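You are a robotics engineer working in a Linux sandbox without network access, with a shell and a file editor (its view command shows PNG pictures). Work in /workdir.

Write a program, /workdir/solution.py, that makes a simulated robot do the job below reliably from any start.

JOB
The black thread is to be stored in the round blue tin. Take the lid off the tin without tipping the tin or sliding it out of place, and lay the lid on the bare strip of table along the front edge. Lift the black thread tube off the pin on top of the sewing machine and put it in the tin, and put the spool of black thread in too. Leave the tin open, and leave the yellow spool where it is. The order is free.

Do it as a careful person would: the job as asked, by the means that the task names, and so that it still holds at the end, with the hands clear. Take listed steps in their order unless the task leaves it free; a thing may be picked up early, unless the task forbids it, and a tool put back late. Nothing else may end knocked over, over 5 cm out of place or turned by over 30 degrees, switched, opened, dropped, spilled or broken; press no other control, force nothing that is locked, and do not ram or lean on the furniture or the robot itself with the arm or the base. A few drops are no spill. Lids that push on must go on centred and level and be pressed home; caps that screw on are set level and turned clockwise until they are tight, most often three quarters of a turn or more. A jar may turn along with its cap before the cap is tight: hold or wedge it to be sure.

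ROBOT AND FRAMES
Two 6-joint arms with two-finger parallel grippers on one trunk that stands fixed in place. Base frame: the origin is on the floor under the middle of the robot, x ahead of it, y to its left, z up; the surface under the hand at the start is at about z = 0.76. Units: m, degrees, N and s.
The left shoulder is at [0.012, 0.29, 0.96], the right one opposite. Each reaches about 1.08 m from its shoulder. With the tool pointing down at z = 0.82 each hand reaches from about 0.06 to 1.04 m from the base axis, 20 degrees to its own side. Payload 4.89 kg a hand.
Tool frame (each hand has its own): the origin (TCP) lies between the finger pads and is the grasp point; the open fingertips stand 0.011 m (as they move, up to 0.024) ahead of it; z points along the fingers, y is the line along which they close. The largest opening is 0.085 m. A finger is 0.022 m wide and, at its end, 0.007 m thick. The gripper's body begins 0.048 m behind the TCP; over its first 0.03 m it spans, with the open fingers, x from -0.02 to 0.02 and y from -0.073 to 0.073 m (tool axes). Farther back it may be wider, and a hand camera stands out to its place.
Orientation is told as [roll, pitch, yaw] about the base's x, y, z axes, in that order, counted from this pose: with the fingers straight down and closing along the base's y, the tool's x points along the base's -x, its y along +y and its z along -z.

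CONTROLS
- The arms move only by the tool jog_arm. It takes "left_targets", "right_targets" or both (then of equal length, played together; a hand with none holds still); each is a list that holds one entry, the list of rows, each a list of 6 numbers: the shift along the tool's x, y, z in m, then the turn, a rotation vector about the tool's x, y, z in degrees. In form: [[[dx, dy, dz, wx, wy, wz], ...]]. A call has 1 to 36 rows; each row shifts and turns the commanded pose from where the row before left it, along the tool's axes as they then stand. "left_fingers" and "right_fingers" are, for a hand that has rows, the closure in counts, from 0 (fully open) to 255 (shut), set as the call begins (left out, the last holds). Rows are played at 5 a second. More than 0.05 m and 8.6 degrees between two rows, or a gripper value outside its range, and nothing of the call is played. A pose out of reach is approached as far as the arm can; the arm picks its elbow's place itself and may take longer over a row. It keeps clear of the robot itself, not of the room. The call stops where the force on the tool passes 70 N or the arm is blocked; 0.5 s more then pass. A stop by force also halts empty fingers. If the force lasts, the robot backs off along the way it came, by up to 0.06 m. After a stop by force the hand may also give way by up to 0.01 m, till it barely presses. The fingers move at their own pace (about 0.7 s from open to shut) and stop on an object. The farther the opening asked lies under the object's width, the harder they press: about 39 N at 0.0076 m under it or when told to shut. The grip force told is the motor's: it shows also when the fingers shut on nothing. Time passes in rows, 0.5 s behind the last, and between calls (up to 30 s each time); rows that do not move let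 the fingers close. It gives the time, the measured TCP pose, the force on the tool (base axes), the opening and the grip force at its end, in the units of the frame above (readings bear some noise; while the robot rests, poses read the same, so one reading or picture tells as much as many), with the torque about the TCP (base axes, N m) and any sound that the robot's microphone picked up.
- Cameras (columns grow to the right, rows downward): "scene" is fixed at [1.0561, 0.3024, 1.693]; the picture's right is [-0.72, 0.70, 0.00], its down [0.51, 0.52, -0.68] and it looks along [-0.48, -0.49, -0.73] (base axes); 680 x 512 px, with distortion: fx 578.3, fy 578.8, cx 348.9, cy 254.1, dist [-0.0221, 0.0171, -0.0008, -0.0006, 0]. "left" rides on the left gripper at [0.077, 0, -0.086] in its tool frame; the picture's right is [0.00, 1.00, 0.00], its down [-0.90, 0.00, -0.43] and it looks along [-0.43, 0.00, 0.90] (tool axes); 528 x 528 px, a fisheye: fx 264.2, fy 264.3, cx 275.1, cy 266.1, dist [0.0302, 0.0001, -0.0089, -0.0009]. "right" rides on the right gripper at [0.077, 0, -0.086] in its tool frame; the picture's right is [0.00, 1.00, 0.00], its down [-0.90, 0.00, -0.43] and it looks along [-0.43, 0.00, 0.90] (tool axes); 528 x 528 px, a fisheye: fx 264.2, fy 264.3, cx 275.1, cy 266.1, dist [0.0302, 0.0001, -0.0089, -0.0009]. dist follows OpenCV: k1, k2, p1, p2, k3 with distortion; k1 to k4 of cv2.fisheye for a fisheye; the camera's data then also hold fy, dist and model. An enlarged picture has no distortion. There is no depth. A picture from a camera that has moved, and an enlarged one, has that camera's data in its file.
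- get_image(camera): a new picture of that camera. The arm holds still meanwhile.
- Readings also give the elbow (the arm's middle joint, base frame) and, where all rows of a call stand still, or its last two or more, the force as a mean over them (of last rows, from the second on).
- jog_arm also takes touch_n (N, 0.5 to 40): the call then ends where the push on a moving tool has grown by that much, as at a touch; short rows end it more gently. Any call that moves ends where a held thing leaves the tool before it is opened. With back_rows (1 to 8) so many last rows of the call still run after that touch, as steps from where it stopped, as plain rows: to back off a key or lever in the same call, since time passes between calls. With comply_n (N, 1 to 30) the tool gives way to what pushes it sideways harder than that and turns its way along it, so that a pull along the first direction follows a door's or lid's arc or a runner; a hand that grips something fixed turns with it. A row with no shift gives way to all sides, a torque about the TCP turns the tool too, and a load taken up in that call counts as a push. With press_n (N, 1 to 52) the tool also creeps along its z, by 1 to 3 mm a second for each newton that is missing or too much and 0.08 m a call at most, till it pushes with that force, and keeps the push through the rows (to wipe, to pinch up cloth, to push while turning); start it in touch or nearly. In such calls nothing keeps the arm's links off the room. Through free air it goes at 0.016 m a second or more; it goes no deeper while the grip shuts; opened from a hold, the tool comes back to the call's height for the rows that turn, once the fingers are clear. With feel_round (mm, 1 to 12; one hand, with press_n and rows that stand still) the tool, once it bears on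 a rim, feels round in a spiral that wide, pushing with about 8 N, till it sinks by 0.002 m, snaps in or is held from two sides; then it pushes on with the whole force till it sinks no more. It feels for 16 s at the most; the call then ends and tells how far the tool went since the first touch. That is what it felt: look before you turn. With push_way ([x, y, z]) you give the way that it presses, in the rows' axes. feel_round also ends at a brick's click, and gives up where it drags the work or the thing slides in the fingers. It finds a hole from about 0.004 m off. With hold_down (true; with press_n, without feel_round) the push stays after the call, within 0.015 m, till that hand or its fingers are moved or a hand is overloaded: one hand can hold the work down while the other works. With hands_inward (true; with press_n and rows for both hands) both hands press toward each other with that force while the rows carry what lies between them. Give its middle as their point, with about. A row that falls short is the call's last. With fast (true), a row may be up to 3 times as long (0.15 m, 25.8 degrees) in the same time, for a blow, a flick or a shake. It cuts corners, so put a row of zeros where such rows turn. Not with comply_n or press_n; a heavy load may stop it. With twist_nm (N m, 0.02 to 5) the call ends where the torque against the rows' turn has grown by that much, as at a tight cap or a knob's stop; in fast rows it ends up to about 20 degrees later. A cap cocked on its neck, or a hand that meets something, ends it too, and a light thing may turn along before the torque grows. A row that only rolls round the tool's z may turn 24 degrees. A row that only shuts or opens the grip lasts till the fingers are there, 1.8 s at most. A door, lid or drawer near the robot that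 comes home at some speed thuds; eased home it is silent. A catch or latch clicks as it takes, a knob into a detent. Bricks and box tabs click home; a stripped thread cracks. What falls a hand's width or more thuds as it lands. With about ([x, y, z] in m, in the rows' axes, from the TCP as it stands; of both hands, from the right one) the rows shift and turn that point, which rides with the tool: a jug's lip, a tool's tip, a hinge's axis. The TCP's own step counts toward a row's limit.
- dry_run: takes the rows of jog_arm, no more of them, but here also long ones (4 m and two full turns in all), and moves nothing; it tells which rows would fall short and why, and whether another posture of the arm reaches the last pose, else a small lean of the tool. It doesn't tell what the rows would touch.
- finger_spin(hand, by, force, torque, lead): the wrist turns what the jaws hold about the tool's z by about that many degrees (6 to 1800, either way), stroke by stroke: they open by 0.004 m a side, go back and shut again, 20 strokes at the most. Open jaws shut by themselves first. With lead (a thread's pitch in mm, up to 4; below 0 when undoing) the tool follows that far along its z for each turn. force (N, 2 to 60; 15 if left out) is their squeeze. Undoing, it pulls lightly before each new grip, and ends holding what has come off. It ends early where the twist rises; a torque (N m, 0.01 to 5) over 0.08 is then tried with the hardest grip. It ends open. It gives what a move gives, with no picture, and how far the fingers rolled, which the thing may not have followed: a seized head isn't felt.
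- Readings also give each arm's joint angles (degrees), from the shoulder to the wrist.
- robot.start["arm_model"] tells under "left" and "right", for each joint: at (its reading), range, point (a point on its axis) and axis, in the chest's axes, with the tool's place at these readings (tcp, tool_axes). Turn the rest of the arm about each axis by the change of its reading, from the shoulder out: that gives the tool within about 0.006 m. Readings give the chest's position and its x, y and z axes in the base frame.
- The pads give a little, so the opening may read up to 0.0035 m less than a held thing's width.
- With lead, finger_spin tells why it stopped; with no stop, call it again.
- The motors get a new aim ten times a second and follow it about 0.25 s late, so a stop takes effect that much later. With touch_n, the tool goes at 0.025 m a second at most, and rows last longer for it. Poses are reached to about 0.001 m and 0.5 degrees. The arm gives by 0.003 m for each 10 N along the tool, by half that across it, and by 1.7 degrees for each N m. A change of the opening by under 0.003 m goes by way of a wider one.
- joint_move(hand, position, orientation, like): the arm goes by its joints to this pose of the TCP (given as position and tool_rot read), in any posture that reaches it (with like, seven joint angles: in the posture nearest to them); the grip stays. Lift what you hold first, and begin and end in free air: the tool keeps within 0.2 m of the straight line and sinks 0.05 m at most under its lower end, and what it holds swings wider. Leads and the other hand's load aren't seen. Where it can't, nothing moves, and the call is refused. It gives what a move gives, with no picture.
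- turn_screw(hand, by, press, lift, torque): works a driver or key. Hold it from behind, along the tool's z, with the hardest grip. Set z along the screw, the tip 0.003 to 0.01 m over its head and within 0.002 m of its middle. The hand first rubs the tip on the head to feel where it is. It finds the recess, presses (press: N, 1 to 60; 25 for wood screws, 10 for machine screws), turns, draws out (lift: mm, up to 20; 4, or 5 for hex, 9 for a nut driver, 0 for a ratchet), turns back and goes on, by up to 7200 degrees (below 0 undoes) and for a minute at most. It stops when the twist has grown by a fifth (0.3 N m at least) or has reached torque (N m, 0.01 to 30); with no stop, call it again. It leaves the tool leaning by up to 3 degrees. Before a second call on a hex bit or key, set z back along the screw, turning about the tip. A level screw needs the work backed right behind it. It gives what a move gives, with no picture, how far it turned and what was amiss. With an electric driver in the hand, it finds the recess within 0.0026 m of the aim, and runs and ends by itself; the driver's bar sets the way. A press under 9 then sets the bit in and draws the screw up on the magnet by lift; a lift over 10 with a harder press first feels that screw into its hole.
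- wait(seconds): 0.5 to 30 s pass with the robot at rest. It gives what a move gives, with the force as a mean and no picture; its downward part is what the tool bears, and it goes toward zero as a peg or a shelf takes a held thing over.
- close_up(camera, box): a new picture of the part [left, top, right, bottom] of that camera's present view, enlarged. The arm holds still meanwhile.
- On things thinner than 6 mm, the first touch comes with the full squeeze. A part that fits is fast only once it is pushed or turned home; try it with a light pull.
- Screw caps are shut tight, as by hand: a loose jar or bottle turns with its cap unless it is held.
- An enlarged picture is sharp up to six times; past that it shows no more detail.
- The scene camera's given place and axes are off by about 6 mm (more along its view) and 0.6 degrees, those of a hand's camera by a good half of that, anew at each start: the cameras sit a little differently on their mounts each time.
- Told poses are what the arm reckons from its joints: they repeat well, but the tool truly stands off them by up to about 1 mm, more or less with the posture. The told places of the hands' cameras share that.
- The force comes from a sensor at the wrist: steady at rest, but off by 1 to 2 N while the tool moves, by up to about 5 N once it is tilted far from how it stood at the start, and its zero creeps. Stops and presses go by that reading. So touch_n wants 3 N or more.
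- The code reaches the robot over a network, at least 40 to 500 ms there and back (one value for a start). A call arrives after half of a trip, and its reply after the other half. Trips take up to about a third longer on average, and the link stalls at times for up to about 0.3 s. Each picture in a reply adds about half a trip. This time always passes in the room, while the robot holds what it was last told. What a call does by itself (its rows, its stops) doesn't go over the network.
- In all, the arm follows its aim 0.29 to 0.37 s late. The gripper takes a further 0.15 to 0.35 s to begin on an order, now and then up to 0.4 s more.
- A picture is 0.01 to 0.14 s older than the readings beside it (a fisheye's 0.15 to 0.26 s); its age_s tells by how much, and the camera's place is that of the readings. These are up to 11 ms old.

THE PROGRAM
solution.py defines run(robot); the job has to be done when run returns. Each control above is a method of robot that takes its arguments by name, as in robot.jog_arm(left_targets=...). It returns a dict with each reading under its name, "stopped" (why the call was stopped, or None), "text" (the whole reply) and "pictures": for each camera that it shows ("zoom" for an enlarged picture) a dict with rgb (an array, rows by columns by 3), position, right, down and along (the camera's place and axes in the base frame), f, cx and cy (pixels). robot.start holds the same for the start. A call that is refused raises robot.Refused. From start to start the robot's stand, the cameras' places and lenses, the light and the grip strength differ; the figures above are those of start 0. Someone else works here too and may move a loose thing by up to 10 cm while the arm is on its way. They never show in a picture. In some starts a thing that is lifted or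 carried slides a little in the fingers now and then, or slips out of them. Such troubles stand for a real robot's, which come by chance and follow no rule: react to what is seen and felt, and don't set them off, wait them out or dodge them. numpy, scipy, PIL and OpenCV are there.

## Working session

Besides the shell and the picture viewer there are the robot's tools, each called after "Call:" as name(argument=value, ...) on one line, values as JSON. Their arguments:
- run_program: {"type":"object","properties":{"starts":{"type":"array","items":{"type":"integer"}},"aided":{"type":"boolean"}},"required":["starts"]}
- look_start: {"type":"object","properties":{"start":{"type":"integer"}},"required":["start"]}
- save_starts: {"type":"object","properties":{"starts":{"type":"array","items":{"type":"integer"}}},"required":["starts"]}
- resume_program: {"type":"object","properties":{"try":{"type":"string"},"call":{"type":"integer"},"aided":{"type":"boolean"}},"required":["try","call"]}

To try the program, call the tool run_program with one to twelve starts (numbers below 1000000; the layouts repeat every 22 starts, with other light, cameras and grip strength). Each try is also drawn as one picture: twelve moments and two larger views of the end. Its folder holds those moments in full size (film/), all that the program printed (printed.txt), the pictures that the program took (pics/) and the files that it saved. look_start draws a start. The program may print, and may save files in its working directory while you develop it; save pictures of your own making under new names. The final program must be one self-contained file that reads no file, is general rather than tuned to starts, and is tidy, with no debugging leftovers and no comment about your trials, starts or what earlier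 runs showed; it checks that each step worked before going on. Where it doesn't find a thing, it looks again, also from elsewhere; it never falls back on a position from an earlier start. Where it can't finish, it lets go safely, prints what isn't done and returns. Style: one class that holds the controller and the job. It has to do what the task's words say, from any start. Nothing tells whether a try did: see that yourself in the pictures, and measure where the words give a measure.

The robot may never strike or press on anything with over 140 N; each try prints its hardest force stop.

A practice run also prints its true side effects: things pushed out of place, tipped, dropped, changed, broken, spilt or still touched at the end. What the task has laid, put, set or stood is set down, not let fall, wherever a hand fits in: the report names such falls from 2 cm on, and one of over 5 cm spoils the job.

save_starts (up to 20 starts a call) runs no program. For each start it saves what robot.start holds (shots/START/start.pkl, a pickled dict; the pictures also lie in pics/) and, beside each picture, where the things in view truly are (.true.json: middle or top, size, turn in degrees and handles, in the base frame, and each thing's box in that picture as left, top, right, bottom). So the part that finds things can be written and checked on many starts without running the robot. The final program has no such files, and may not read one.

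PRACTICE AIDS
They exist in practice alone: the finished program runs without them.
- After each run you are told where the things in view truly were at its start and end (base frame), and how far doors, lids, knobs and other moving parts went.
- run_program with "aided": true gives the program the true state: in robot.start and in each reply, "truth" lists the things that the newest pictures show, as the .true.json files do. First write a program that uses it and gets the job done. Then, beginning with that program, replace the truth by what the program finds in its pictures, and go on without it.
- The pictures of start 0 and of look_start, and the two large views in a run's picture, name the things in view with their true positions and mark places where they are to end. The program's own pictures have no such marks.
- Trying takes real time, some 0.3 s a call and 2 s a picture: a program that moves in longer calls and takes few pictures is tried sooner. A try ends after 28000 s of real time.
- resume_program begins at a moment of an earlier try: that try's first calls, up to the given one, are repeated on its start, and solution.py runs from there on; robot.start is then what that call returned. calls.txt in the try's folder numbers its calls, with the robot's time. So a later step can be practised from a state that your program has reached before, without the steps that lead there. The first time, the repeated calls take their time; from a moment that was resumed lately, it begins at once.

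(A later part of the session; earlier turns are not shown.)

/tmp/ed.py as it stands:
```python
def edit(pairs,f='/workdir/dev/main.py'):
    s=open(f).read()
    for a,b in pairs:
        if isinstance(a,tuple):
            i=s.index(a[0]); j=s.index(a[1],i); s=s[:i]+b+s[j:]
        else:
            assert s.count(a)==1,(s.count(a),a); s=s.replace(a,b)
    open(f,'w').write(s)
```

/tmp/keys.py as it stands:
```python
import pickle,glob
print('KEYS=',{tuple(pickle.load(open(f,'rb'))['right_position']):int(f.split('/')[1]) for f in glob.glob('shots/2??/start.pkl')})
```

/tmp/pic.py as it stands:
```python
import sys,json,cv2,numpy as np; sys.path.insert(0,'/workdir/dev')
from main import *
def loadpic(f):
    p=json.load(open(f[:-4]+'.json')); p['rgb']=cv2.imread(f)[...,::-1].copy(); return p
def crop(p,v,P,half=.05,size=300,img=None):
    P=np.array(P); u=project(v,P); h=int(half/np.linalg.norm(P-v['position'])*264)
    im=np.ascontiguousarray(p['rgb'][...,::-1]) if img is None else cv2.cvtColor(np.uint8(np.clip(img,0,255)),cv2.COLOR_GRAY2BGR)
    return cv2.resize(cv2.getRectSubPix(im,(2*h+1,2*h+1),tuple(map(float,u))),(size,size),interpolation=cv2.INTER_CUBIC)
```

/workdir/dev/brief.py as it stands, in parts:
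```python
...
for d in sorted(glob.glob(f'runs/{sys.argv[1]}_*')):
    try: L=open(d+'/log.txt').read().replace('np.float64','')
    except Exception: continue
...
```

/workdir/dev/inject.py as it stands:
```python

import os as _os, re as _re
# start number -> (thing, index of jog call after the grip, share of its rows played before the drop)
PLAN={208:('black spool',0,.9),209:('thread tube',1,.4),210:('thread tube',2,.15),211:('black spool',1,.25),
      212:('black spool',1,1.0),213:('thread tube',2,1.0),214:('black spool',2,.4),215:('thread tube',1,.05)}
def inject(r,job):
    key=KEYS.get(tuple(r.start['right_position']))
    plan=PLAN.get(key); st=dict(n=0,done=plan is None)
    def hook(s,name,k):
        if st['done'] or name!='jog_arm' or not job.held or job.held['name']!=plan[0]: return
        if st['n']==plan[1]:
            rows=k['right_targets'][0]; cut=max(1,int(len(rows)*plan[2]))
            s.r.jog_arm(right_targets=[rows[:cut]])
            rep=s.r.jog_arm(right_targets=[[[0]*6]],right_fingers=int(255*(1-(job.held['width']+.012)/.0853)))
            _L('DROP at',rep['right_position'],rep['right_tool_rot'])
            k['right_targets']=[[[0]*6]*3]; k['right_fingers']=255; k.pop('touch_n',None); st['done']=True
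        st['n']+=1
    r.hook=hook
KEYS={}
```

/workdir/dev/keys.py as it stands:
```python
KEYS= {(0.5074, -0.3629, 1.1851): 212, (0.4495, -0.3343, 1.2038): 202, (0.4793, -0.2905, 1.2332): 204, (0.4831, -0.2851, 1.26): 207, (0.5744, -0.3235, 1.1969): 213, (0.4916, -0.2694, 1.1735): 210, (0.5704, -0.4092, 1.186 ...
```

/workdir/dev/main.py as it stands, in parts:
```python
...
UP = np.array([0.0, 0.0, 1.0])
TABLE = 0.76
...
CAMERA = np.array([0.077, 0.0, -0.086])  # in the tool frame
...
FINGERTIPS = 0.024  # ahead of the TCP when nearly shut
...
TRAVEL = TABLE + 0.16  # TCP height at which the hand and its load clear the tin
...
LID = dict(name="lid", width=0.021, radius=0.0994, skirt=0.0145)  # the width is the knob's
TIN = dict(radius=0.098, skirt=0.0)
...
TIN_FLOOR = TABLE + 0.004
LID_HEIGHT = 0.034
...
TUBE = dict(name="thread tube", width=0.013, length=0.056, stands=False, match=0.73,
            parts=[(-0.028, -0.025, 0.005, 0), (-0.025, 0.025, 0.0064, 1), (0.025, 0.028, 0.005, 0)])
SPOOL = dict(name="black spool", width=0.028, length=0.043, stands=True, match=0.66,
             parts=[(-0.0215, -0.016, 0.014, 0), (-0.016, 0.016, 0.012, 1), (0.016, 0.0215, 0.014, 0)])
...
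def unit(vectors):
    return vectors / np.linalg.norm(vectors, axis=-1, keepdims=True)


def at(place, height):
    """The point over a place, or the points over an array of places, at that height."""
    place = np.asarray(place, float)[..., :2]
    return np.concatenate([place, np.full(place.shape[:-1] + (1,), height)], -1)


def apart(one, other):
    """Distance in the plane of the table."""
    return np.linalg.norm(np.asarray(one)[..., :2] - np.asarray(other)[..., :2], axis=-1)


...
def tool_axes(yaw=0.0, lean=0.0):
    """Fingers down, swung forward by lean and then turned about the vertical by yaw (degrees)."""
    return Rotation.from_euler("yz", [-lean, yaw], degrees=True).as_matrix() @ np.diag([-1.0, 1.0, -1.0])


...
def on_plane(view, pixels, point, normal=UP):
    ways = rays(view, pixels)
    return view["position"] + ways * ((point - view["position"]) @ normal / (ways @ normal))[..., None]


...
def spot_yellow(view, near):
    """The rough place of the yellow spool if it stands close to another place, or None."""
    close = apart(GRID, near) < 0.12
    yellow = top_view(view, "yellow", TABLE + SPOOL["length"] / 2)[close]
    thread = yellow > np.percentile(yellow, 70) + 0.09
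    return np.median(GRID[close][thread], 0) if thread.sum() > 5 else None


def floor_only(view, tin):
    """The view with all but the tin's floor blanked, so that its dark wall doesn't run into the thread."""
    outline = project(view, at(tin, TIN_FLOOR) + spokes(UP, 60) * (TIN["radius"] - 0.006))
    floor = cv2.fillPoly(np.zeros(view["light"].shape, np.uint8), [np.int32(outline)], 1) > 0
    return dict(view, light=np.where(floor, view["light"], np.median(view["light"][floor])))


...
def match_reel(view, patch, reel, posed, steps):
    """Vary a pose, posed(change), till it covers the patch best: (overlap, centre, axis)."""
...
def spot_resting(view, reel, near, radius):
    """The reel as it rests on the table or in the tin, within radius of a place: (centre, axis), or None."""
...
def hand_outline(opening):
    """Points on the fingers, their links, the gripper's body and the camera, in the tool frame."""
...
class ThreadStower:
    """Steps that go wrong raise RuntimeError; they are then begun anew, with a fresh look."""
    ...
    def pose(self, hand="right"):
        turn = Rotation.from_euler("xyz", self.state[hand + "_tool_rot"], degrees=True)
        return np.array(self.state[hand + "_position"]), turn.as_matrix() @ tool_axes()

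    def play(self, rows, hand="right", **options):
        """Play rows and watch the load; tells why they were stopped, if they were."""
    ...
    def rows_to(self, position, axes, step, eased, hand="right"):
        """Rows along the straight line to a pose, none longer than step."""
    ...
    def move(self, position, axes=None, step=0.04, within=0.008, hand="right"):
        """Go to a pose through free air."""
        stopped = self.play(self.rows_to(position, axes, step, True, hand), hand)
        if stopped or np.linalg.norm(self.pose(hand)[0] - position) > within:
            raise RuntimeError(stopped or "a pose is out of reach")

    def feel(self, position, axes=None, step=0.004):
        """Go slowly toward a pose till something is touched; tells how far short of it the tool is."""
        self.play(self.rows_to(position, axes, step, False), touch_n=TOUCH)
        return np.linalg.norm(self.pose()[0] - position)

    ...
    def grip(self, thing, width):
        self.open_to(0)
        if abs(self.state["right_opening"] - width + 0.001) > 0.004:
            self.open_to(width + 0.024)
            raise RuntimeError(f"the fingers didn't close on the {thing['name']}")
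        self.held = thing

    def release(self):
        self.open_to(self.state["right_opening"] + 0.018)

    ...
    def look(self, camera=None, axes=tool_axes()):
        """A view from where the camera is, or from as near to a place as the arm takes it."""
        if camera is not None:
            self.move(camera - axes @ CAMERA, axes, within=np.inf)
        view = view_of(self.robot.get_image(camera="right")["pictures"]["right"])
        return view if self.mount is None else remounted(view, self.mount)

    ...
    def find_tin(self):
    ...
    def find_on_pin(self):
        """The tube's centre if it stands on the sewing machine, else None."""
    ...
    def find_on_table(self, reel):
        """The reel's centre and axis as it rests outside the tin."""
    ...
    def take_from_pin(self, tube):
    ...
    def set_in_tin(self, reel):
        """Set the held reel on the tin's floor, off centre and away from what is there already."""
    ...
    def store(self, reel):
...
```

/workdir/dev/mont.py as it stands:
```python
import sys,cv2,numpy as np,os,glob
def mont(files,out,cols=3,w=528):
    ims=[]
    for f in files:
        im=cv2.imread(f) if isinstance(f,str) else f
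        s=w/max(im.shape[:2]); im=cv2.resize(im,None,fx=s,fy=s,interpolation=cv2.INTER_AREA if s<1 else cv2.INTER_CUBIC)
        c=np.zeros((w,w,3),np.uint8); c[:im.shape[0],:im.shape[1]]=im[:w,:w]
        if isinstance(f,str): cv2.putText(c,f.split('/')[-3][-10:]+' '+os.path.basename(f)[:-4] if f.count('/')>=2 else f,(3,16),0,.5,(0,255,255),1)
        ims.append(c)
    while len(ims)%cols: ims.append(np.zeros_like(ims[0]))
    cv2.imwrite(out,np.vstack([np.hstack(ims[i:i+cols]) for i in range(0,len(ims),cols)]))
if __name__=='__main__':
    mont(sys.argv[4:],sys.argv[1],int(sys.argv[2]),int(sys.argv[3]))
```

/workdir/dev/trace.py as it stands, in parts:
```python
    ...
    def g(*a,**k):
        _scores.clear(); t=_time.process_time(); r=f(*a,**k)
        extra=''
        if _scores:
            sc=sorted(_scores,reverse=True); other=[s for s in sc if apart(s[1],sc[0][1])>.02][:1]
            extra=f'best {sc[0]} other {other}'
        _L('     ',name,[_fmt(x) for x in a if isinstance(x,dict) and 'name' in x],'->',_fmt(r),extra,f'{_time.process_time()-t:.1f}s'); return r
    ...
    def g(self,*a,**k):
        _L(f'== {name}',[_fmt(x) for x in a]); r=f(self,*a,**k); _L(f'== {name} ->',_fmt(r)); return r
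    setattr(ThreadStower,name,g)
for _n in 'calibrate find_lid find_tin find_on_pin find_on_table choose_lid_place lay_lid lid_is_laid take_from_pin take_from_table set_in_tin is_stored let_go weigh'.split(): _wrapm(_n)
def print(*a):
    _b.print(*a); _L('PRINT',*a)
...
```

```bash
cd /workdir && cat > /tmp/e4.py <<'E'
import sys; sys.path.insert(0,'/tmp')
from ed import edit
edit([
("TOUCH = 4.0\n","EMPTY = 0.007  # fingers that close this far hold nothing\nMAX_YAW = 115\nTOUCH = 4.0\n"),
("length=0.056, stands=False, match","length=0.056, match"),
("length=0.043, stands=True, match","length=0.043, match"),
(('    """The reel matched to a patch as lying','def spot_resting'),'''    """The reel matched to a patch as standing, and as lying in each of three directions."""
    corner, blackness, centroid, _ = patch
    standing = on_plane(view, centroid, UP * (TABLE + reel["length"] / 2))
    standing += unit(at(standing - view["position"], 0)) * reel["width"] / 3
    matches = [match_reel(view, patch, reel, lambda change: (standing + at(change, 0), UP), np.full(2, 0.003))]
    lying = on_plane(view, centroid, UP * (TABLE + reel["width"] / 2))
    outline = on_plane(view, np.argwhere(blackness > 0.5)[:, ::-1] + corner, lying)[:, :2]
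    along = np.linalg.eigh(np.cov(outline.T))[1][:, 1]
    for heading in np.arctan2(along[1], along[0]) + np.radians([0, 60, 120]):
        matches.append(match_reel(view, patch, reel, lambda change: (
            lying + at(change, 0), at([np.cos(heading + change[2]), np.sin(heading + change[2])], 0)),
            np.array([0.002, 0.002, 0.25])))
    return matches


'''),
("[2] < -0.5 and apart","[2] < -0.3 and apart"),
('reel["length"]) < 1.6)','reel["length"]) < 2.2)'),
(("def choose_grip","# ---------------------------------------------------------------- the controller"),'''def cylinder(place, radius, top):
    """An obstacle, as a function that tells the room at points; with a radius below 0, a wall all round them."""
    return lambda points: np.maximum(np.sign(radius) * apart(points, place) - radius, points[..., 2] - top)


def overhang(front, underside):
    """An obstacle that takes up everything behind and above."""
    return lambda points: np.maximum(front - points[..., 0], underside - points[..., 2])


def choose_grip(reel, centre, axis, floor, obstacles, present):
    """The grip that leaves the hand most room on its way in, turned little from its present axes.

    Tells the TCP's position, the tool's axes, the width between the fingers and the room.
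    """
    stands = axis[2] > 0.5
    heading = np.degrees(np.arctan2(axis[1], axis[0]))
    yaws = np.arange(-180, 181, 15) if stands else heading + np.arange(-270, 271, 90)
    grips = []
    for yaw, lean, slide in product(yaws[np.abs(yaws) < MAX_YAW], (0, 20, 35), (0, -0.007, 0.007)):
        axes = tool_axes(yaw, lean)
        endwise = abs(axes[:, 1] @ axis) > 0.5
        width = reel["length" if endwise else "width"]
        height = floor + FINGERTIPS + (0.006 if stands else 0.0035 if lean else 0.0015)
        position = at(centre + axes[:, 0] * slide, height)
        way_in = position - np.outer(np.linspace(0, 0.12, 9), axes[:, 2])
        points = way_in[:, None] + hand_outline(width + OPEN_BY) @ axes.T
        room = min(obstacle(points).min() for obstacle in obstacles)
        awkward = 0.006 * endwise + 0.0002 * lean + 0.5 * abs(slide) - 0.003 * axes[:, 1] @ present[:, 1]
        grips.append((min(room, 0.012) - awkward, position, axes, width, room))
    return max(grips, key=lambda grip: grip[0])[1:]


'''),
("from functools import partial\n","from functools import partial\nfrom itertools import product\n"),
("EMPTY = 0.007 ","OPEN_BY = 0.024  # over a reel's width, on the way to it\nEMPTY = 0.007 "),
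("        self.handled = set()\n","        self.placed = set()  # the things that have been brought to their places\n"),
("        self.held = None\n        self.last_at = {}","        self.pin = None\n        self.held = None  # the name of what is in the fingers\n        self.last_at = {}"),
(("            if self.held:\n                name","            if self.state[\"stopped\"]"),'''            if self.held:
                self.last_at[self.held] = self.pose()[0]
                if self.state["right_opening"] < EMPTY:
                    raise RuntimeError(f"the {self.held} slipped out of the fingers")
'''),
(("    def rows_to","    def move("),'''    def rows_to(self, position, axes, step, eased, hand="right"):
        """Rows along the straight line to a pose, none longer than step; the wrist never turns by way of its back."""
        start, start_axes = self.pose(hand)
        home = Rotation.from_matrix(tool_axes())
        first, last = (Rotation.from_matrix([start_axes, start_axes if axes is None else axes]) * home.inv()).as_rotvec()
        count = max(np.linalg.norm(position - start) / step, np.degrees(np.linalg.norm(last - first)) / 8)
        shares = np.linspace(0, 1, int(count * (np.pi / 2 if eased else 1)) + 2)
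        if eased:
            shares = np.append(np.sin(shares * np.pi / 2) ** 2, 1)
        turns = Rotation.from_rotvec(first + np.outer(shares, last - first)) * home
        shifts = turns[:-1].inv().apply(np.outer(np.diff(shares), position - start))
        return np.hstack([shifts, np.degrees((turns[:-1].inv() * turns[1:]).as_rotvec())]).tolist()

'''),
('''            return False
        self.release()
        return True
''','''            return False
        self.placed.add(self.held)
        self.release()
        return True
'''),
(("    def grip(self","    def release"),'''    def grip(self, name, width):
        self.open_to(0)
        if not EMPTY < self.state["right_opening"] < width + 0.004:
            self.open_to(width + OPEN_BY)
            raise RuntimeError(f"the fingers didn't close on the {name}")
        self.held = name
        self.placed.discard(name)

'''),
('if holding and self.state["right_opening"] > holding["width"] / 2:','if holding and self.state["right_opening"] > EMPTY:'),
('        self.handled.discard("lid")\n','        self.placed.discard("lid")\n'),
('self.grip(LID, LID["width"])','self.grip("lid", KNOB_WIDTH)'),
('LID = dict(name="lid", width=0.021, radius=0.0994, skirt=0.0145)  # the width is the knob\'s','LID = dict(radius=0.0994, skirt=0.0145)'),
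("KNOB_GRIP = 0.029","KNOB_WIDTH = 0.021\nKNOB_GRIP = 0.029"),
('        self.handled.add("lid")\n',''),
('if "lid" not in self.handled:','if "lid" not in self.placed:'),
('self.grip(TUBE, TUBE["width"])','self.pin = tube\n        self.grip(TUBE["name"], TUBE["width"])'),
("    # The lid.\n",'''    def find_in_tin(self, reel):
        """The reel's centre and axis if it rests in the tin, else None."""
        for shift in ([-0.075, 0, 0], [0, -0.075, 0], [0.075, 0, 0], [0, 0.075, 0]):
            view = floor_only(self.look(at(self.tin + shift, TRAVEL - CAMERA[2])), self.tin)
            found = spot_resting(view, reel, self.tin, TIN["radius"] + 0.01)
            if found:
                self.last_at[reel["name"]] = found[0]
                return found
        return None

    # The lid.
'''),
(("    def take_from_table","    def set_in_tin"),'''    def obstacles(self, reel, in_tin):
        """What the hand must keep clear of on its way to a reel."""
        if in_tin:
            return [cylinder(self.tin, 0.002 - TIN["radius"], self.tin[2])] + [
                cylinder(place, 0.02, TIN_FLOOR + SPOOL["length"]) for place in self.in_tin_besides(reel)]
        things = [cylinder(self.tin, TIN["radius"], self.tin[2]),
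                  cylinder(self.last_at["lid"], LID["radius"], TABLE + LID_HEIGHT)]
        return things if self.pin is None else things + [overhang(self.pin[0] - 0.04, self.pin[2] - 0.1)]

    def in_tin_besides(self, reel):
        return [place for name, place in self.last_at.items()
                if name != reel["name"] and apart(place, self.tin) < TIN["radius"]]

    def pick_up(self, reel, seen):
        """Take a reel from the table or out of the tin, after a close look from the pose that it is gripped in."""
        name, in_tin = reel["name"], apart(seen[0], self.tin) < TIN["radius"]
        obstacles = self.obstacles(reel, in_tin)
        for _ in range(5):
            here, present = self.pose()
            position, axes, width, room = choose_grip(reel, *seen, TIN_FLOOR if in_tin else TABLE, obstacles, present)
            if in_tin and room < 0.002:
                raise RuntimeError(f"the {name} has fallen into the tin where the hand doesn't fit, and stays there")
            before = position - axes[:, 2] * 0.06
            if np.linalg.norm(before - here) < 0.01 and np.sum(axes * present) > 2.92:
                break
            self.back_out()
            self.open_to(width + OPEN_BY)
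            over = position + axes[:, 2] * (TRAVEL - position[2]) / axes[2, 2]
            self.move(over - [0.1, 0, 0], axes)  # short of anything that stands behind it
            if self.feel(over, axes) > 0.008 or self.feel(before, axes) > 0.008:
                raise RuntimeError(f"the hand can't get to the {name}")
            view = self.look()
            seen = spot_resting(floor_only(view, self.tin) if in_tin else view, reel, position, 0.12)
            if not seen:
                self.false_leads.append(position)
                raise RuntimeError(f"the {name} isn't where it was seen")
            self.last_at[name] = seen[0]
            yellow = None if in_tin else spot_yellow(view, position)
            if yellow is not None:
                obstacles.append(cylinder(yellow, SPOOL["width"] / 2 + 0.005, TABLE + SPOOL["length"]))
        else:
            raise RuntimeError(f"the {name} doesn't stay put")
        self.open_to(width + OPEN_BY)
        self.move(before, axes)
        if self.feel(position, axes) > 0.005:
            raise RuntimeError(f"something is in the way of the {name}")
        self.grip(name, width)
        self.back_out()

'''),
('''        inside = [place for name, place in self.last_at.items()
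                  if name != reel["name"] and apart(place, self.tin) < TIN["radius"]]
''',''),
("for place in inside))","for place in self.in_tin_besides(reel)))"),
(("    def store(self","    # The job."),'''    def store(self, reel):
        self.find_tin()
        fallen_in = self.find_in_tin(reel) if reel["name"] in self.last_at else None
        on_pin = self.find_on_pin() if reel is TUBE and not fallen_in else None
        if fallen_in:
            self.placed.add(reel["name"])  # it is left as it fell if it can't be taken up and set down
        if on_pin is None:
            self.pick_up(reel, fallen_in or self.find_on_table(reel))
        else:
            self.take_from_pin(on_pin)
        self.set_in_tin(reel)

    def is_stored(self, reel):
        if reel["name"] not in self.placed:
            return False
        self.find_tin()
        return self.find_in_tin(reel) is not None

'''),
("    def open_to(self",'''    def back_out(self):
        """Draw the hand back along its fingers to travelling height."""
        position, axes = self.pose()
        if position[2] < TRAVEL - 0.005:
            self.move(position + axes[:, 2] * (TRAVEL - position[2]) / axes[2, 2], step=0.02)

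    def open_to(self'''),
('''        position = self.pose()[0]
        self.play(self.rows_to(at(position, max(position[2] + 0.07, TRAVEL)), None, 0.02, True))
''','''        position, axes = self.pose()
        way = max(0.07, (TRAVEL - position[2]) / max(-axes[2, 2], 0.7))
        self.play(self.rows_to(position - axes[:, 2] * way, None, 0.02, True))
'''),
('"""Set down whatever the fingers still hold, and raise the hand."""','"""Set down whatever the fingers still hold, and draw the hand back."""'),
])
E
python /tmp/e4.py; sed -i "s/take_from_table set_in_tin/pick_up find_in_tin set_in_tin/" dev/trace.py; sed -i "s/job.held\['name'\]/job.held/; s/(job.held\['width'\]+.012)/(job.state['right_opening']+.014)/" dev/inject.py; awk 'length>120' dev/main.py; grep -n "handled" dev/main.py; python -c "
import sys; sys.path.insert(0,'dev')
from main import *
import time
class R: start=dict(right_position=[.5,0,1],right_tool_rot=[0,0,-95])
j=ThreadStower(R()); rows=j.rows_to(np.array([.6,.1,.9]),tool_axes(100,20),.04,True)
p,A=j.pose()
for r in rows:
    p=p+A@r[:3]; A=A@Rotation.from_rotvec(r[3:],degrees=True).as_matrix()
print(len(rows),p,np.abs(A-tool_axes(100,20)).max(),np.linalg.norm(np.array(rows)[:,3:],axis=1).max())
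tin=np.array([.5,-.14,.845]); j.tin=tin; j.last_at['lid']=np.array([.5,-.4,.77]); j.pin=np.array([.939,-.118,.964])
def show(g): print(g[0].round(3),(Rotation.from_matrix(g[1]@tool_axes().T).as_euler('yzx',degrees=True)).round(),g[2],round(g[3],4))
t=time.time()
for r in (.035,.05,.06,.07,.08):
  show(choose_grip(SPOOL,tin+[0,r,0],UP,TIN_FLOOR,j.obstacles(SPOOL,True),tool_axes()))
for r in (.035,.05,.06,.07):
  for ax in ([1.,0,0],[0,1.,0]):
    show(choose_grip(TUBE,tin+[r,0,0],np.array(ax),TIN_FLOOR,j.obstacles(TUBE,True),tool_axes()))
for x in (.8,.85,.88,.901,.92):
  for ax in ([1.,0,0],[0,1.,0],[0,0,1.]):
    show(choose_grip(TUBE,np.array([x,-.118,.78]),np.array(ax),TABLE,j.obstacles(TUBE,False),tool_axes()))
print(time.time()-t)
"
```

```text
        first, last = (Rotation.from_matrix([start_axes, start_axes if axes is None else axes]) * home.inv()).as_rotvec()
40 [0.6 0.1 0.9] 4.440892098500626e-16 7.847631107524495
[ 0.5   -0.105  0.794] [  0. -90.   0.] 0.028 0.0109
[ 0.5   -0.09   0.794] [-20.  90.   0.] 0.028 0.014
[ 0.5   -0.087  0.794] [-20.  90.   0.] 0.028 0.0119
[ 0.5   -0.077  0.794] [-20.  90.   0.] 0.028 0.0049
[ 0.5   -0.067  0.794] [-20.  90.   0.] 0.028 -0.003
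[ 0.535 -0.14   0.79 ] [0. 0. 0.] 0.013 0.0109
[ 0.528 -0.14   0.79 ] [0. 0. 0.] 0.056 0.0095
[ 0.55  -0.14   0.792] [-20.   0.   0.] 0.013 0.0128
[ 0.543 -0.14   0.792] [-20.   0.   0.] 0.056 0.0082
[ 0.553 -0.14   0.792] [-20.   0.   0.] 0.013 0.0119
[ 0.553 -0.14   0.792] [-20.   0.   0.] 0.056 0.0021
[ 0.57  -0.14   0.792] [-20.   0.   0.] 0.013 0.0041
[ 0.563 -0.14   0.792] [-20.   0.   0.] 0.056 -0.0046
[ 0.8   -0.118  0.786] [0. 0. 0.] 0.013 0.059
[ 0.8   -0.118  0.786] [  0. -90.   0.] 0.013 0.034
[ 0.8   -0.118  0.79 ] [0. 0. 0.] 0.013 0.059
[ 0.85  -0.118  0.786] [0. 0. 0.] 0.013 0.009
[ 0.85  -0.118  0.786] [0. 0. 0.] 0.056 0.009
[ 0.85  -0.118  0.79 ] [0. 0. 0.] 0.013 0.009
[ 0.88  -0.118  0.788] [-35.   0.   0.] 0.013 0.0313
[ 0.88  -0.118  0.788] [-35.   0.   0.] 0.056 0.0313
[ 0.88  -0.118  0.79 ] [-35.   0.   0.] 0.013 0.0313
[ 0.901 -0.118  0.788] [-35.   0.   0.] 0.013 0.0111
[ 0.901 -0.118  0.788] [-35.   0.   0.] 0.056 0.0111
[ 0.901 -0.118  0.79 ] [-35.   0.   0.] 0.013 0.0111
[ 0.914 -0.118  0.788] [-35.   0.   0.] 0.013 -0.0021
[ 0.914 -0.118  0.788] [-35.   0.   0.] 0.056 -0.0021
[ 0.914 -0.118  0.79 ] [-35.   0.   0.] 0.013 -0.0021
0.4788625240325928<sys>:0: UserWarning: Gimbal lock detected. Setting third angle to zero since it is not possible to uniquely determine all angles.
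```

```bash
cd /workdir && cat > /tmp/e5.py <<'E'
import sys; sys.path.insert(0,'/tmp')
from ed import edit
edit([
('''        home = Rotation.from_matrix(tool_axes())
        first, last = (Rotation.from_matrix([start_axes, start_axes if axes is None else axes]) * home.inv()).as_rotvec()
''','''        home = Rotation.from_matrix(tool_axes())
        ends = Rotation.from_matrix([start_axes, start_axes if axes is None else axes])
        first, last = (ends * home.inv()).as_rotvec()
'''),
("0.5 * abs(slide) - 0.003 * axes[:, 1] @ present[:, 1]","0.5 * abs(slide) + 0.00003 * turn_between(axes, present)"),
("np.sum(axes * present) > 2.92","turn_between(axes, present) < 16"),
("def spokes(",'''def turn_between(one, other):
    """The angle between two orientations, in degrees."""
    return np.degrees(Rotation.from_matrix(one.T @ other).magnitude())


def spokes('''),
("np.degrees(np.linalg.norm(last - first)) / 8","np.degrees(np.linalg.norm(last - first)) / 7.5"),
])
E
python /tmp/e5.py; awk 'length>120' dev/main.py; cat dev/main.py dev/trace.py dev/inject.py dev/keys.py > solution.py; python -c "import solution"; rm -f log.txt
```

```text
(no output)
```

Call:
run_program(starts=[208,209,210,211,212,213,214], aided=true)

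```text
start 208: the program ran to its end; ended at 303 s after 131 calls; force stops 0; side effects: none; picture: runs/013_start208/film.png
truly, at the start (base frame, m): trimmings tin middle [0.455, -0.14, 0.802], turned -90.0 degrees; thread tube middle [0.889, -0.118, 0.965], turned -90.0 degrees; thread spool middle [0.475, 0.11, 0.781], turned -90.0 degrees; lid middle [0.455, -0.14, 0.848], turned -90.0 degrees; thread spool middle [0.435, 0.23, 0.781], turned -90.0 degrees
truly, at the end (base frame, m): trimmings tin middle [0.455, -0.14, 0.802], turned -90.0 degrees; thread tube middle [0.456, -0.174, 0.77], turned -180.0 degrees; thread spool middle [0.454, -0.105, 0.785], turned 0.0 degrees; lid middle [0.454, -0.41, 0.777], turned -90.0 degrees; pink cloth scrap middle [0.642, -0.358, 0.761], its own corners [[0.588, -0.425, 0.76], [0.69, -0.432, 0.765], [0.697, -0.292, 0.761], [0.597, -0.285, 0.761]], 100% lying open; stitch length lever middle [0.845, -0.253, 0.878], slid to 0.008 (shut 0.0, open 0.045)
truly, parts that move: stitch length lever slides from 0 (shut) to 45 (open) mm: 8 at the start, 8 to 8 on the way, 8 at the end; hand wheel turns from 0 (shut) to 360 (open) degrees: 0 at the start, 0 to 0 on the way, 0 at the end; motor pedal turns from 0 (shut) to 12 (open) degrees: -0 at the start, -0 to -0 on the way, -0 at the end; winder spindle turns from 0 (shut) to 360 (open) degrees: 0 at the start, 0 to 0 on the way, 0 at the end; bobbin winder latch slides from 0 (shut) to 8 (open) mm: 0 at the start, 0 to 0 on the way, 0 at the end; winder tyre turns from 0 (shut) to 360 (open) degrees: 0 at the start, 0 to 0 on the way, 0 at the end; thread take-up lever slides from -8 (shut) to 20 (open) mm: -0.2 at the start, -0.2 to -0.2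 on the way, -0.2 at the end; foot pressure knob turns from 0 (shut) to 300 (open) degrees: 0 at the start, 0 to 0 on the way, 0 at the end
Trouble: the black spool slipped out of the fingers.
Done: the lid lies on the front strip, and the tube and the black spool are in the open tin.

start 209: the program ran to its end; ended at 534 s after 252 calls; force stops 0; side effects: tube black was dropped, not set down; thread tube was let fall 22 cm into its place; picture: runs/013_start209/film.png
truly, at the start (base frame, m): trimmings tin middle [0.505, -0.14, 0.802], turned -90.0 degrees; thread tube middle [0.939, -0.118, 0.965], turned -90.0 degrees; thread spool middle [0.525, 0.11, 0.781], turned -90.0 degrees; lid middle [0.505, -0.14, 0.848], turned -90.0 degrees; thread spool middle [0.485, 0.23, 0.781], turned -90.0 degrees
truly, at the end (base frame, m): trimmings tin middle [0.505, -0.14, 0.802], turned -90.0 degrees; thread tube middle [0.902, -0.117, 0.792], turned -90.0 degrees; thread spool middle [0.505, -0.174, 0.785], turned 180.0 degrees; lid middle [0.504, -0.407, 0.777], turned -90.0 degrees; pink cloth scrap middle [0.692, -0.358, 0.761], its own corners [[0.638, -0.425, 0.76], [0.74, -0.432, 0.765], [0.747, -0.292, 0.761], [0.647, -0.285, 0.761]], 100% lying open; stitch length lever middle [0.895, -0.253, 0.878], slid to 0.008 (shut 0.0, open 0.045)
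truly, parts that move: stitch length lever slides from 0 (shut) to 45 (open) mm: 8 at the start, 8 to 8 on the way, 8 at the end; motor pedal turns from 0 (shut) to 12 (open) degrees: -0 at the start, -0 to -0 on the way, -0 at the end; hand wheel turns from 0 (shut) to 360 (open) degrees: 0 at the start, 0 to 0 on the way, 0 at the end; winder spindle turns from 0 (shut) to 360 (open) degrees: 0 at the start, 0 to 0 on the way, 0 at the end; bobbin winder latch slides from 0 (shut) to 8 (open) mm: 0 at the start, 0 to 0 on the way, 0 at the end; foot pressure knob turns from 0 (shut) to 300 (open) degrees: 0 at the start, 0 to 0 on the way, 0 at the end; thread tension dial turns from 0 (shut) to 240 (open) degrees: 120 at the start, 120 to 120 on the way, 120 at the end; needle bar slides from -2 (shut) to 32 (open) mm: -0.2 at the start, -0.2 to -0.2 on the way, -0.2 at the end
Trouble: the thread tube slipped out of the fingers.
Trouble: the thread tube isn't where it was seen.
Trouble: the thread tube is not to be seen.
Trouble: the thread tube isn't where it was seen.
Trouble: the thread tube is not to be seen.
Trouble: the thread tube isn't where it was seen.
Not done: put the thread tube in the tin.

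start 210: the program ran to its end; ended at 263 s after 135 calls; force stops 0; side effects: none; picture: runs/013_start210/film.png
truly, at the start (base frame, m): trimmings tin middle [0.555, -0.14, 0.802], turned -90.0 degrees; thread tube middle [0.989, -0.118, 0.965], turned -90.0 degrees; thread spool middle [0.575, 0.11, 0.781], turned -90.0 degrees; lid middle [0.555, -0.14, 0.848], turned -90.0 degrees; thread spool middle [0.535, 0.23, 0.781], turned -90.0 degrees
truly, at the end (base frame, m): trimmings tin middle [0.555, -0.14, 0.802], turned -90.0 degrees; thread tube middle [0.554, -0.175, 0.77], turned -180.0 degrees; thread spool middle [0.554, -0.105, 0.785], turned -1.0 degrees; lid middle [0.55, -0.403, 0.777], turned -89.0 degrees; pink cloth scrap middle [0.742, -0.358, 0.761], its own corners [[0.688, -0.425, 0.76], [0.79, -0.432, 0.765], [0.797, -0.292, 0.761], [0.697, -0.285, 0.761]], 100% lying open; stitch length lever middle [0.945, -0.253, 0.878], slid to 0.008 (shut 0.0, open 0.045)
truly, parts that move: stitch length lever slides from 0 (shut) to 45 (open) mm: 8 at the start, 8 to 8 on the way, 8 at the end; motor pedal turns from 0 (shut) to 12 (open) degrees: -0 at the start, -0 to -0 on the way, -0 at the end; hand wheel turns from 0 (shut) to 360 (open) degrees: 0 at the start, 0 to 0 on the way, 0 at the end; thread take-up lever slides from -8 (shut) to 20 (open) mm: -0.2 at the start, -0.2 to -0.2 on the way, -0.2 at the end; foot pressure knob turns from 0 (shut) to 300 (open) degrees: 0 at the start, 0 to 0 on the way, 0 at the end; thread tension dial turns from 0 (shut) to 240 (open) degrees: 120 at the start, 120 to 120 on the way, 120 at the end; needle bar slides from -2 (shut) to 32 (open) mm: -0.2 at the start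, -0.2 to -0.2 on the way, -0.2 at the end; bobbin winder latch slides from 0 (shut) to 8 (open) mm: 0 at the start, 0 to 0 on the way, 0 at the end
Trouble: the thread tube slipped out of the fingers.
Done: the lid lies on the front strip, and the tube and the black spool are in the open tin.

start 211: the program ran to its end; ended at 265 s after 138 calls; force stops 0; side effects: none; picture: runs/013_start211/film.png
truly, at the start (base frame, m): trimmings tin middle [0.455, -0.14, 0.802], turned -90.0 degrees; thread tube middle [0.889, -0.118, 0.965], turned -90.0 degrees; thread spool middle [0.475, 0.11, 0.781], turned -90.0 degrees; lid middle [0.455, -0.14, 0.848], turned -90.0 degrees; thread spool middle [0.435, 0.23, 0.781], turned -90.0 degrees
truly, at the end (base frame, m): trimmings tin middle [0.455, -0.14, 0.802], turned -90.0 degrees; thread tube middle [0.453, -0.175, 0.77], turned 180.0 degrees; thread spool middle [0.455, -0.104, 0.785], turned 14.0 degrees; lid middle [0.455, -0.405, 0.777], turned -90.0 degrees; pink cloth scrap middle [0.642, -0.358, 0.761], its own corners [[0.588, -0.425, 0.76], [0.69, -0.432, 0.765], [0.697, -0.292, 0.761], [0.597, -0.285, 0.761]], 100% lying open; stitch length lever middle [0.845, -0.253, 0.878], slid to 0.008 (shut 0.0, open 0.045)
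truly, parts that move: stitch length lever slides from 0 (shut) to 45 (open) mm: 8 at the start, 8 to 8 on the way, 8 at the end; motor pedal turns from 0 (shut) to 12 (open) degrees: -0 at the start, -0 to -0 on the way, -0 at the end; hand wheel turns from 0 (shut) to 360 (open) degrees: 0 at the start, 0 to 0 on the way, 0 at the end; winder spindle turns from 0 (shut) to 360 (open) degrees: 0 at the start, 0 to 0 on the way, 0 at the end; bobbin winder latch slides from 0 (shut) to 8 (open) mm: 0 at the start, 0 to 0 on the way, 0 at the end; foot pressure knob turns from 0 (shut) to 300 (open) degrees: 0 at the start, 0 to 0 on the way, 0 at the end; thread tension dial turns from 0 (shut) to 240 (open) degrees: 120 at the start, 120 to 120 on the way, 120 at the end; needle bar slides from -2 (shut) to 32 (open) mm: -0.2 at the start, -0.2 to -0.2 on the way, -0.2 at the end
Trouble: the black spool slipped out of the fingers.
Done: the lid lies on the front strip, and the tube and the black spool are in the open tin.

start 212: the program ran to its end; ended at 234 s after 115 calls; force stops 0; side effects: spool black was dropped, not set down; thread spool was let fall 13 cm into its place; picture: runs/013_start212/film.png
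truly, at the start (base frame, m): trimmings tin middle [0.505, -0.14, 0.802], turned -90.0 degrees; thread tube middle [0.939, -0.118, 0.965], turned -90.0 degrees; thread spool middle [0.525, 0.11, 0.781], turned -90.0 degrees; lid middle [0.505, -0.14, 0.848], turned -90.0 degrees; thread spool middle [0.485, 0.23, 0.781], turned -90.0 degrees
truly, at the end (base frame, m): trimmings tin middle [0.505, -0.138, 0.802], turned -90.0 degrees; thread tube middle [0.505, -0.171, 0.77], turned 180.0 degrees; thread spool middle [0.505, -0.103, 0.785], turned 0.0 degrees; lid middle [0.506, -0.406, 0.777], turned -90.0 degrees; pink cloth scrap middle [0.692, -0.358, 0.761], its own corners [[0.638, -0.425, 0.76], [0.74, -0.432, 0.765], [0.747, -0.292, 0.761], [0.647, -0.285, 0.761]], 100% lying open; stitch length lever middle [0.895, -0.253, 0.878], slid to 0.008 (shut 0.0, open 0.045)
truly, parts that move: motor pedal turns from 0 (shut) to 12 (open) degrees: -0 at the start, -0 to -0 on the way, -0 at the end; stitch length lever slides from 0 (shut) to 45 (open) mm: 8 at the start, 8 to 8 on the way, 8 at the end; hand wheel turns from 0 (shut) to 360 (open) degrees: 0 at the start, 0 to 0 on the way, 0 at the end; winder spindle turns from 0 (shut) to 360 (open) degrees: 0 at the start, 0 to 0 on the way, 0 at the end; thread take-up lever slides from -8 (shut) to 20 (open) mm: -0.2 at the start, -0.2 to -0.2 on the way, -0.2 at the end; foot pressure knob turns from 0 (shut) to 300 (open) degrees: 0 at the start, 0 to 0 on the way, 0 at the end; thread tension dial turns from 0 (shut) to 240 (open) degrees: 120 at the start, 120 to 120 on the way, 120 at the end; needle bar slides from -2 (shut) to 32 (open) mm: -0.2 at the start, -0.2 to -0.2 on the way, -0.2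 at the end
Trouble: the black spool slipped out of the fingers.
Trouble: the black spool isn't where it was seen.
Done: the lid lies on the front strip, and the tube and the black spool are in the open tin.

start 213: the program ran to its end; ended at 194 s after 106 calls; force stops 0; side effects: tube black was dropped, not set down; thread tube was let fall 14 cm into its place; picture: runs/013_start213/film.png
truly, at the start (base frame, m): trimmings tin middle [0.555, -0.14, 0.802], turned -90.0 degrees; thread tube middle [0.989, -0.118, 0.965], turned -90.0 degrees; thread spool middle [0.575, 0.11, 0.781], turned -90.0 degrees; lid middle [0.555, -0.14, 0.848], turned -90.0 degrees; thread spool middle [0.535, 0.23, 0.781], turned -90.0 degrees
truly, at the end (base frame, m): trimmings tin middle [0.555, -0.14, 0.802], turned -90.0 degrees; thread tube middle [0.588, -0.173, 0.77], turned 0.0 degrees; thread spool middle [0.554, -0.104, 0.785], turned 0.0 degrees; lid middle [0.553, -0.405, 0.777], turned -90.0 degrees; pink cloth scrap middle [0.742, -0.358, 0.761], its own corners [[0.688, -0.426, 0.76], [0.789, -0.432, 0.765], [0.797, -0.293, 0.761], [0.697, -0.285, 0.761]], 100% lying open; stitch length lever middle [0.945, -0.254, 0.878], slid to 0.008 (shut 0.0, open 0.045)
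truly, parts that move: stitch length lever slides from 0 (shut) to 45 (open) mm: 8 at the start, 8 to 8 on the way, 8 at the end; motor pedal turns from 0 (shut) to 12 (open) degrees: -0 at the start, -0 to -0 on the way, -0 at the end; hand wheel turns from 0 (shut) to 360 (open) degrees: 0 at the start, 0 to 0 on the way, 0 at the end; winder spindle turns from 0 (shut) to 360 (open) degrees: 0 at the start, 0 to 0 on the way, 0 at the end; bobbin winder latch slides from 0 (shut) to 8 (open) mm: 0 at the start, 0 to 0 on the way, 0 at the end; foot pressure knob turns from 0 (shut) to 300 (open) degrees: 0 at the start, 0 to 0 on the way, 0 at the end; thread tension dial turns from 0 (shut) to 240 (open) degrees: 120 at the start, 120 to 120 on the way, 120 at the end; needle bar slides from -2 (shut) to 32 (open) mm: -0.2 at the start, -0.2 to -0.2 on the way, -0.2 at the end
Trouble: the thread tube slipped out of the fingers.
Trouble: the thread tube has fallen into the tin where the hand doesn't fit, and stays there.
Done: the lid lies on the front strip, and the tube and the black spool are in the open tin.

start 214: the program ran to its end; ended at 221 s after 117 calls; force stops 0; side effects: spool black was dropped, not set down; thread spool was let fall 7 cm into its place; picture: runs/013_start214/film.png
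truly, at the start (base frame, m): trimmings tin middle [0.455, -0.14, 0.802], turned -90.0 degrees; thread tube middle [0.889, -0.118, 0.965], turned -90.0 degrees; thread spool middle [0.475, 0.11, 0.781], turned -90.0 degrees; lid middle [0.455, -0.14, 0.848], turned -90.0 degrees
truly, at the end (base frame, m): trimmings tin middle [0.455, -0.141, 0.802], turned -90.0 degrees; thread tube middle [0.452, -0.173, 0.77], turned 180.0 degrees; thread spool middle [0.456, -0.107, 0.785], turned 0.0 degrees; lid middle [0.452, -0.409, 0.777], turned -90.0 degrees; pink cloth scrap middle [0.642, -0.358, 0.761], its own corners [[0.588, -0.426, 0.76], [0.689, -0.432, 0.765], [0.697, -0.293, 0.761], [0.597, -0.285, 0.761]], 100% lying open; stitch length lever middle [0.845, -0.254, 0.878], slid to 0.008 (shut 0.0, open 0.045)
truly, parts that move: stitch length lever slides from 0 (shut) to 45 (open) mm: 8 at the start, 8 to 8 on the way, 8 at the end; hand wheel turns from 0 (shut) to 360 (open) degrees: 0 at the start, 0 to 0 on the way, 0 at the end; motor pedal turns from 0 (shut) to 12 (open) degrees: -0 at the start, -0 to -0 on the way, -0 at the end; winder spindle turns from 0 (shut) to 360 (open) degrees: 0 at the start, 0 to 0 on the way, 0 at the end; bobbin winder latch slides from 0 (shut) to 8 (open) mm: 0 at the start, 0 to 0 on the way, 0 at the end; winder tyre turns from 0 (shut) to 360 (open) degrees: 0 at the start, 0 to 0 on the way, 0 at the end; foot pressure knob turns from 0 (shut) to 300 (open) degrees: 0 at the start, 0 to 0 on the way, 0 at the end; thread take-up lever slides from -8 (shut) to 20 (open) mm: -0.2 at the start, -0.2 to -0.2 on the way, -0.2 at the end
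Trouble: the black spool slipped out of the fingers.
Trouble: the black spool isn't where it was seen.
Done: the lid lies on the front strip, and the tube and the black spool are in the open tin.
```

```bash
cd /workdir && for s in 212 214 209 213; do echo == $s; sed 's/np.float64//g' runs/013_start$s/log.txt | grep -B9 -m1 "isn't where\|doesn't fit" | cut -c1-210; done; cat > /tmp/a.py <<'E'
import sys,glob; sys.path.insert(0,'/tmp')
from pic import *
from mont import mont
out=[]
for s in (212,214,209):
  for f in sorted(glob.glob(f'runs/013_start{s}/pics/*_right.png')):
    p=loadpic(f)
    if p['position'][2]<0.96 and abs(p['position'][1]+0.14)<0.12 and p['along'][2]<-0.3:
        print(f,p['position']); out.append(f); break
mont(out,'/tmp/m.png',3,528)
E
python /tmp/a.py
```

```text
== 212
== find_in_tin -> [[0.5057, -0.1014, 0.7815], [0.0, 0.0, 1.0]]
== pick_up ['black spool', [[0.5057, -0.1014, 0.7815], [0.0, 0.0, 1.0]]]
      choose_grip ['black spool'] -> [[0.5057, -0.1014, 0.794], '<(3, 3)>', 0.028, 0.009]  0.0s
  #86 t=181.3 jog_ [0.5074, -0.1394, 0.9208] [-0.3, -0.1, 0.0] F=[1.1, -0.1, 0.0] o=0.0525   
  #87 t=186.2 jog_ [0.4053, -0.101, 0.92] [-0.1, -0.2, 90.1] F=[0.3, 0.0, -0.3] o=0.0525   
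  #88 t=192.2 jog_ [0.5069, -0.1012, 0.9205] [0.0, -0.2, 90.1] F=[0.0, -0.1, -0.1] o=0.0525 touch  
  #89 t=196.4 jog_ [0.5046, -0.1012, 0.8536] [0.2, 0.2, 90.1] F=[-0.3, 0.1, 0.8] o=0.0525 touch  
  #90 pic [('s tin', [0.505, -0.138, 0.802], 0), (' tube', [0.505, -0.171, 0.77], 90), ('spool', [0.505, -0.103, 0.785], 0), ('lid', [0.506, -0.406, 0.777], 0), ('spool', [0.485, 0.23, 0.781], 0)]
      spot_resting ['black spool'] -> None best ((0.66), [0.506, -0.119, 0.774], 0) other [((0.53), [0.503, -0.17, 0.774], 0)] 0.3s
PRINT Trouble: the black spool isn't where it was seen.
== 214
== find_in_tin -> [[0.4584, -0.1075, 0.7815], [0.0, 0.0, 1.0]]
== pick_up ['black spool', [[0.4584, -0.1075, 0.7815], [0.0, 0.0, 1.0]]]
      choose_grip ['black spool'] -> [[0.4584, -0.1075, 0.794], '<(3, 3)>', 0.028, 0.0095]  0.0s
  #88 t=172.2 jog_ [0.4574, -0.1411, 0.9201] [-0.1, 0.3, 0.1] F=[-0.2, 0.1, 0.6] o=0.0519   
  #89 t=176.8 jog_ [0.3583, -0.1082, 0.9204] [-0.2, 0.2, 90.1] F=[0.4, 0.3, -0.7] o=0.0519   
  #90 t=182.7 jog_ [0.4573, -0.1076, 0.921] [0.3, -0.4, 90.0] F=[-0.2, -0.6, 0.3] o=0.0519 touch  
  #91 t=186.8 jog_ [0.4587, -0.1077, 0.8546] [-0.2, -0.3, 90.0] F=[0.6, -0.3, -0.4] o=0.0519 touch  
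  #92 pic [('s tin', [0.455, -0.141, 0.802], 0), (' tube', [0.452, -0.173, 0.77], 90), ('spool', [0.456, -0.107, 0.785], 0), ('lid', [0.452, -0.409, 0.777], 0), ('spool', [0.435, 0.23, 0.781], 0)]
      spot_resting ['black spool'] -> None best ((0.64), [0.46, -0.103, 0.782], 1) other [((0.55), [0.457, -0.173, 0.774], 0)] 0.3s
PRINT Trouble: the black spool isn't where it was seen.
== 209
== find_on_table -> [[0.9048, -0.1179, 0.788], [0.0, 0.0, 1.0]]
== pick_up ['thread tube', [[0.9048, -0.1179, 0.788], [0.0, 0.0, 1.0]]]
      choose_grip ['thread tube'] -> [[0.899, -0.1179, 0.79], '<(3, 3)>', 0.013, 0.0099]  0.0s
  #75 t=148.1 jog_ [0.7171, -0.1495, 1.0576] [-0.3, -15.2, 0.1] F=[-1.0, 0.4, 0.9] o=0.0368   
  #76 t=150.4 jog_ [0.7074, -0.1183, 0.9194] [0.0, -34.9, -0.1] F=[-1.0, -0.7, 2.9] o=0.0368   
  #77 t=156.5 jog_ [0.8086, -0.1174, 0.9208] [0.0, -34.9, -0.1] F=[-0.8, -0.6, 2.8] o=0.0368 touch  
  #78 t=162.4 jog_ [0.8662, -0.1178, 0.8387] [0.0, -34.9, -0.1] F=[-1.0, -0.7, 2.9] o=0.0368 touch  
  #79 pic [('s tin', [0.505, -0.14, 0.802], 0), (' tube', [0.902, -0.117, 0.792], 0), ('spool', [0.525, 0.11, 0.781], 0)]
      spot_resting ['thread tube'] -> None  0.0s
PRINT Trouble: the thread tube isn't where it was seen.
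== 213
      fit_rim [] -> [[0.5543, -0.1409, 0.845], [0.0, 0.0, 1.0]]  0.0s
== find_tin -> None
== find_in_tin ['thread tube']
  #58 t=109.8 jog_ [0.5563, -0.1415, 0.9203] [-0.1, 0.2, -0.2] F=[-0.3, 0.1, 0.9] o=0.0   
  #59 pic [('s tin', [0.555, -0.14, 0.802], 0), (' tube', [0.588, -0.173, 0.77], 90), ('spool', [0.575, 0.11, 0.781], 0), ('lid', [0.553, -0.405, 0.777], 0), ('spool', [0.535, 0.23, 0.781], 0)]
      spot_resting ['thread tube'] -> [[0.5883, -0.1739, 0.7665], [0.0021, 1.0, 0.0]] best ((0.9), [0.588, -0.174, 0.766], 0) other [] 0.1s
== find_in_tin -> [[0.5883, -0.1739, 0.7665], [0.0021, 1.0, 0.0]]
== pick_up ['thread tube', [[0.5883, -0.1739, 0.7665], [0.0021, 1.0, 0.0]]]
      choose_grip ['thread tube'] -> [[0.5883, -0.1739, 0.7895], '<(3, 3)>', 0.013, -0.0037]  0.0s
PRINT Trouble: the thread tube has fallen into the tin where the hand doesn't fit, and stays there.
runs/013_start212/pics/118_right.png [0.5049, -0.1774, 0.9395]
runs/013_start214/pics/119_right.png [0.4587, -0.1846, 0.9398]
runs/013_start209/pics/104_right.png [0.754, -0.1172, 0.8649]
```

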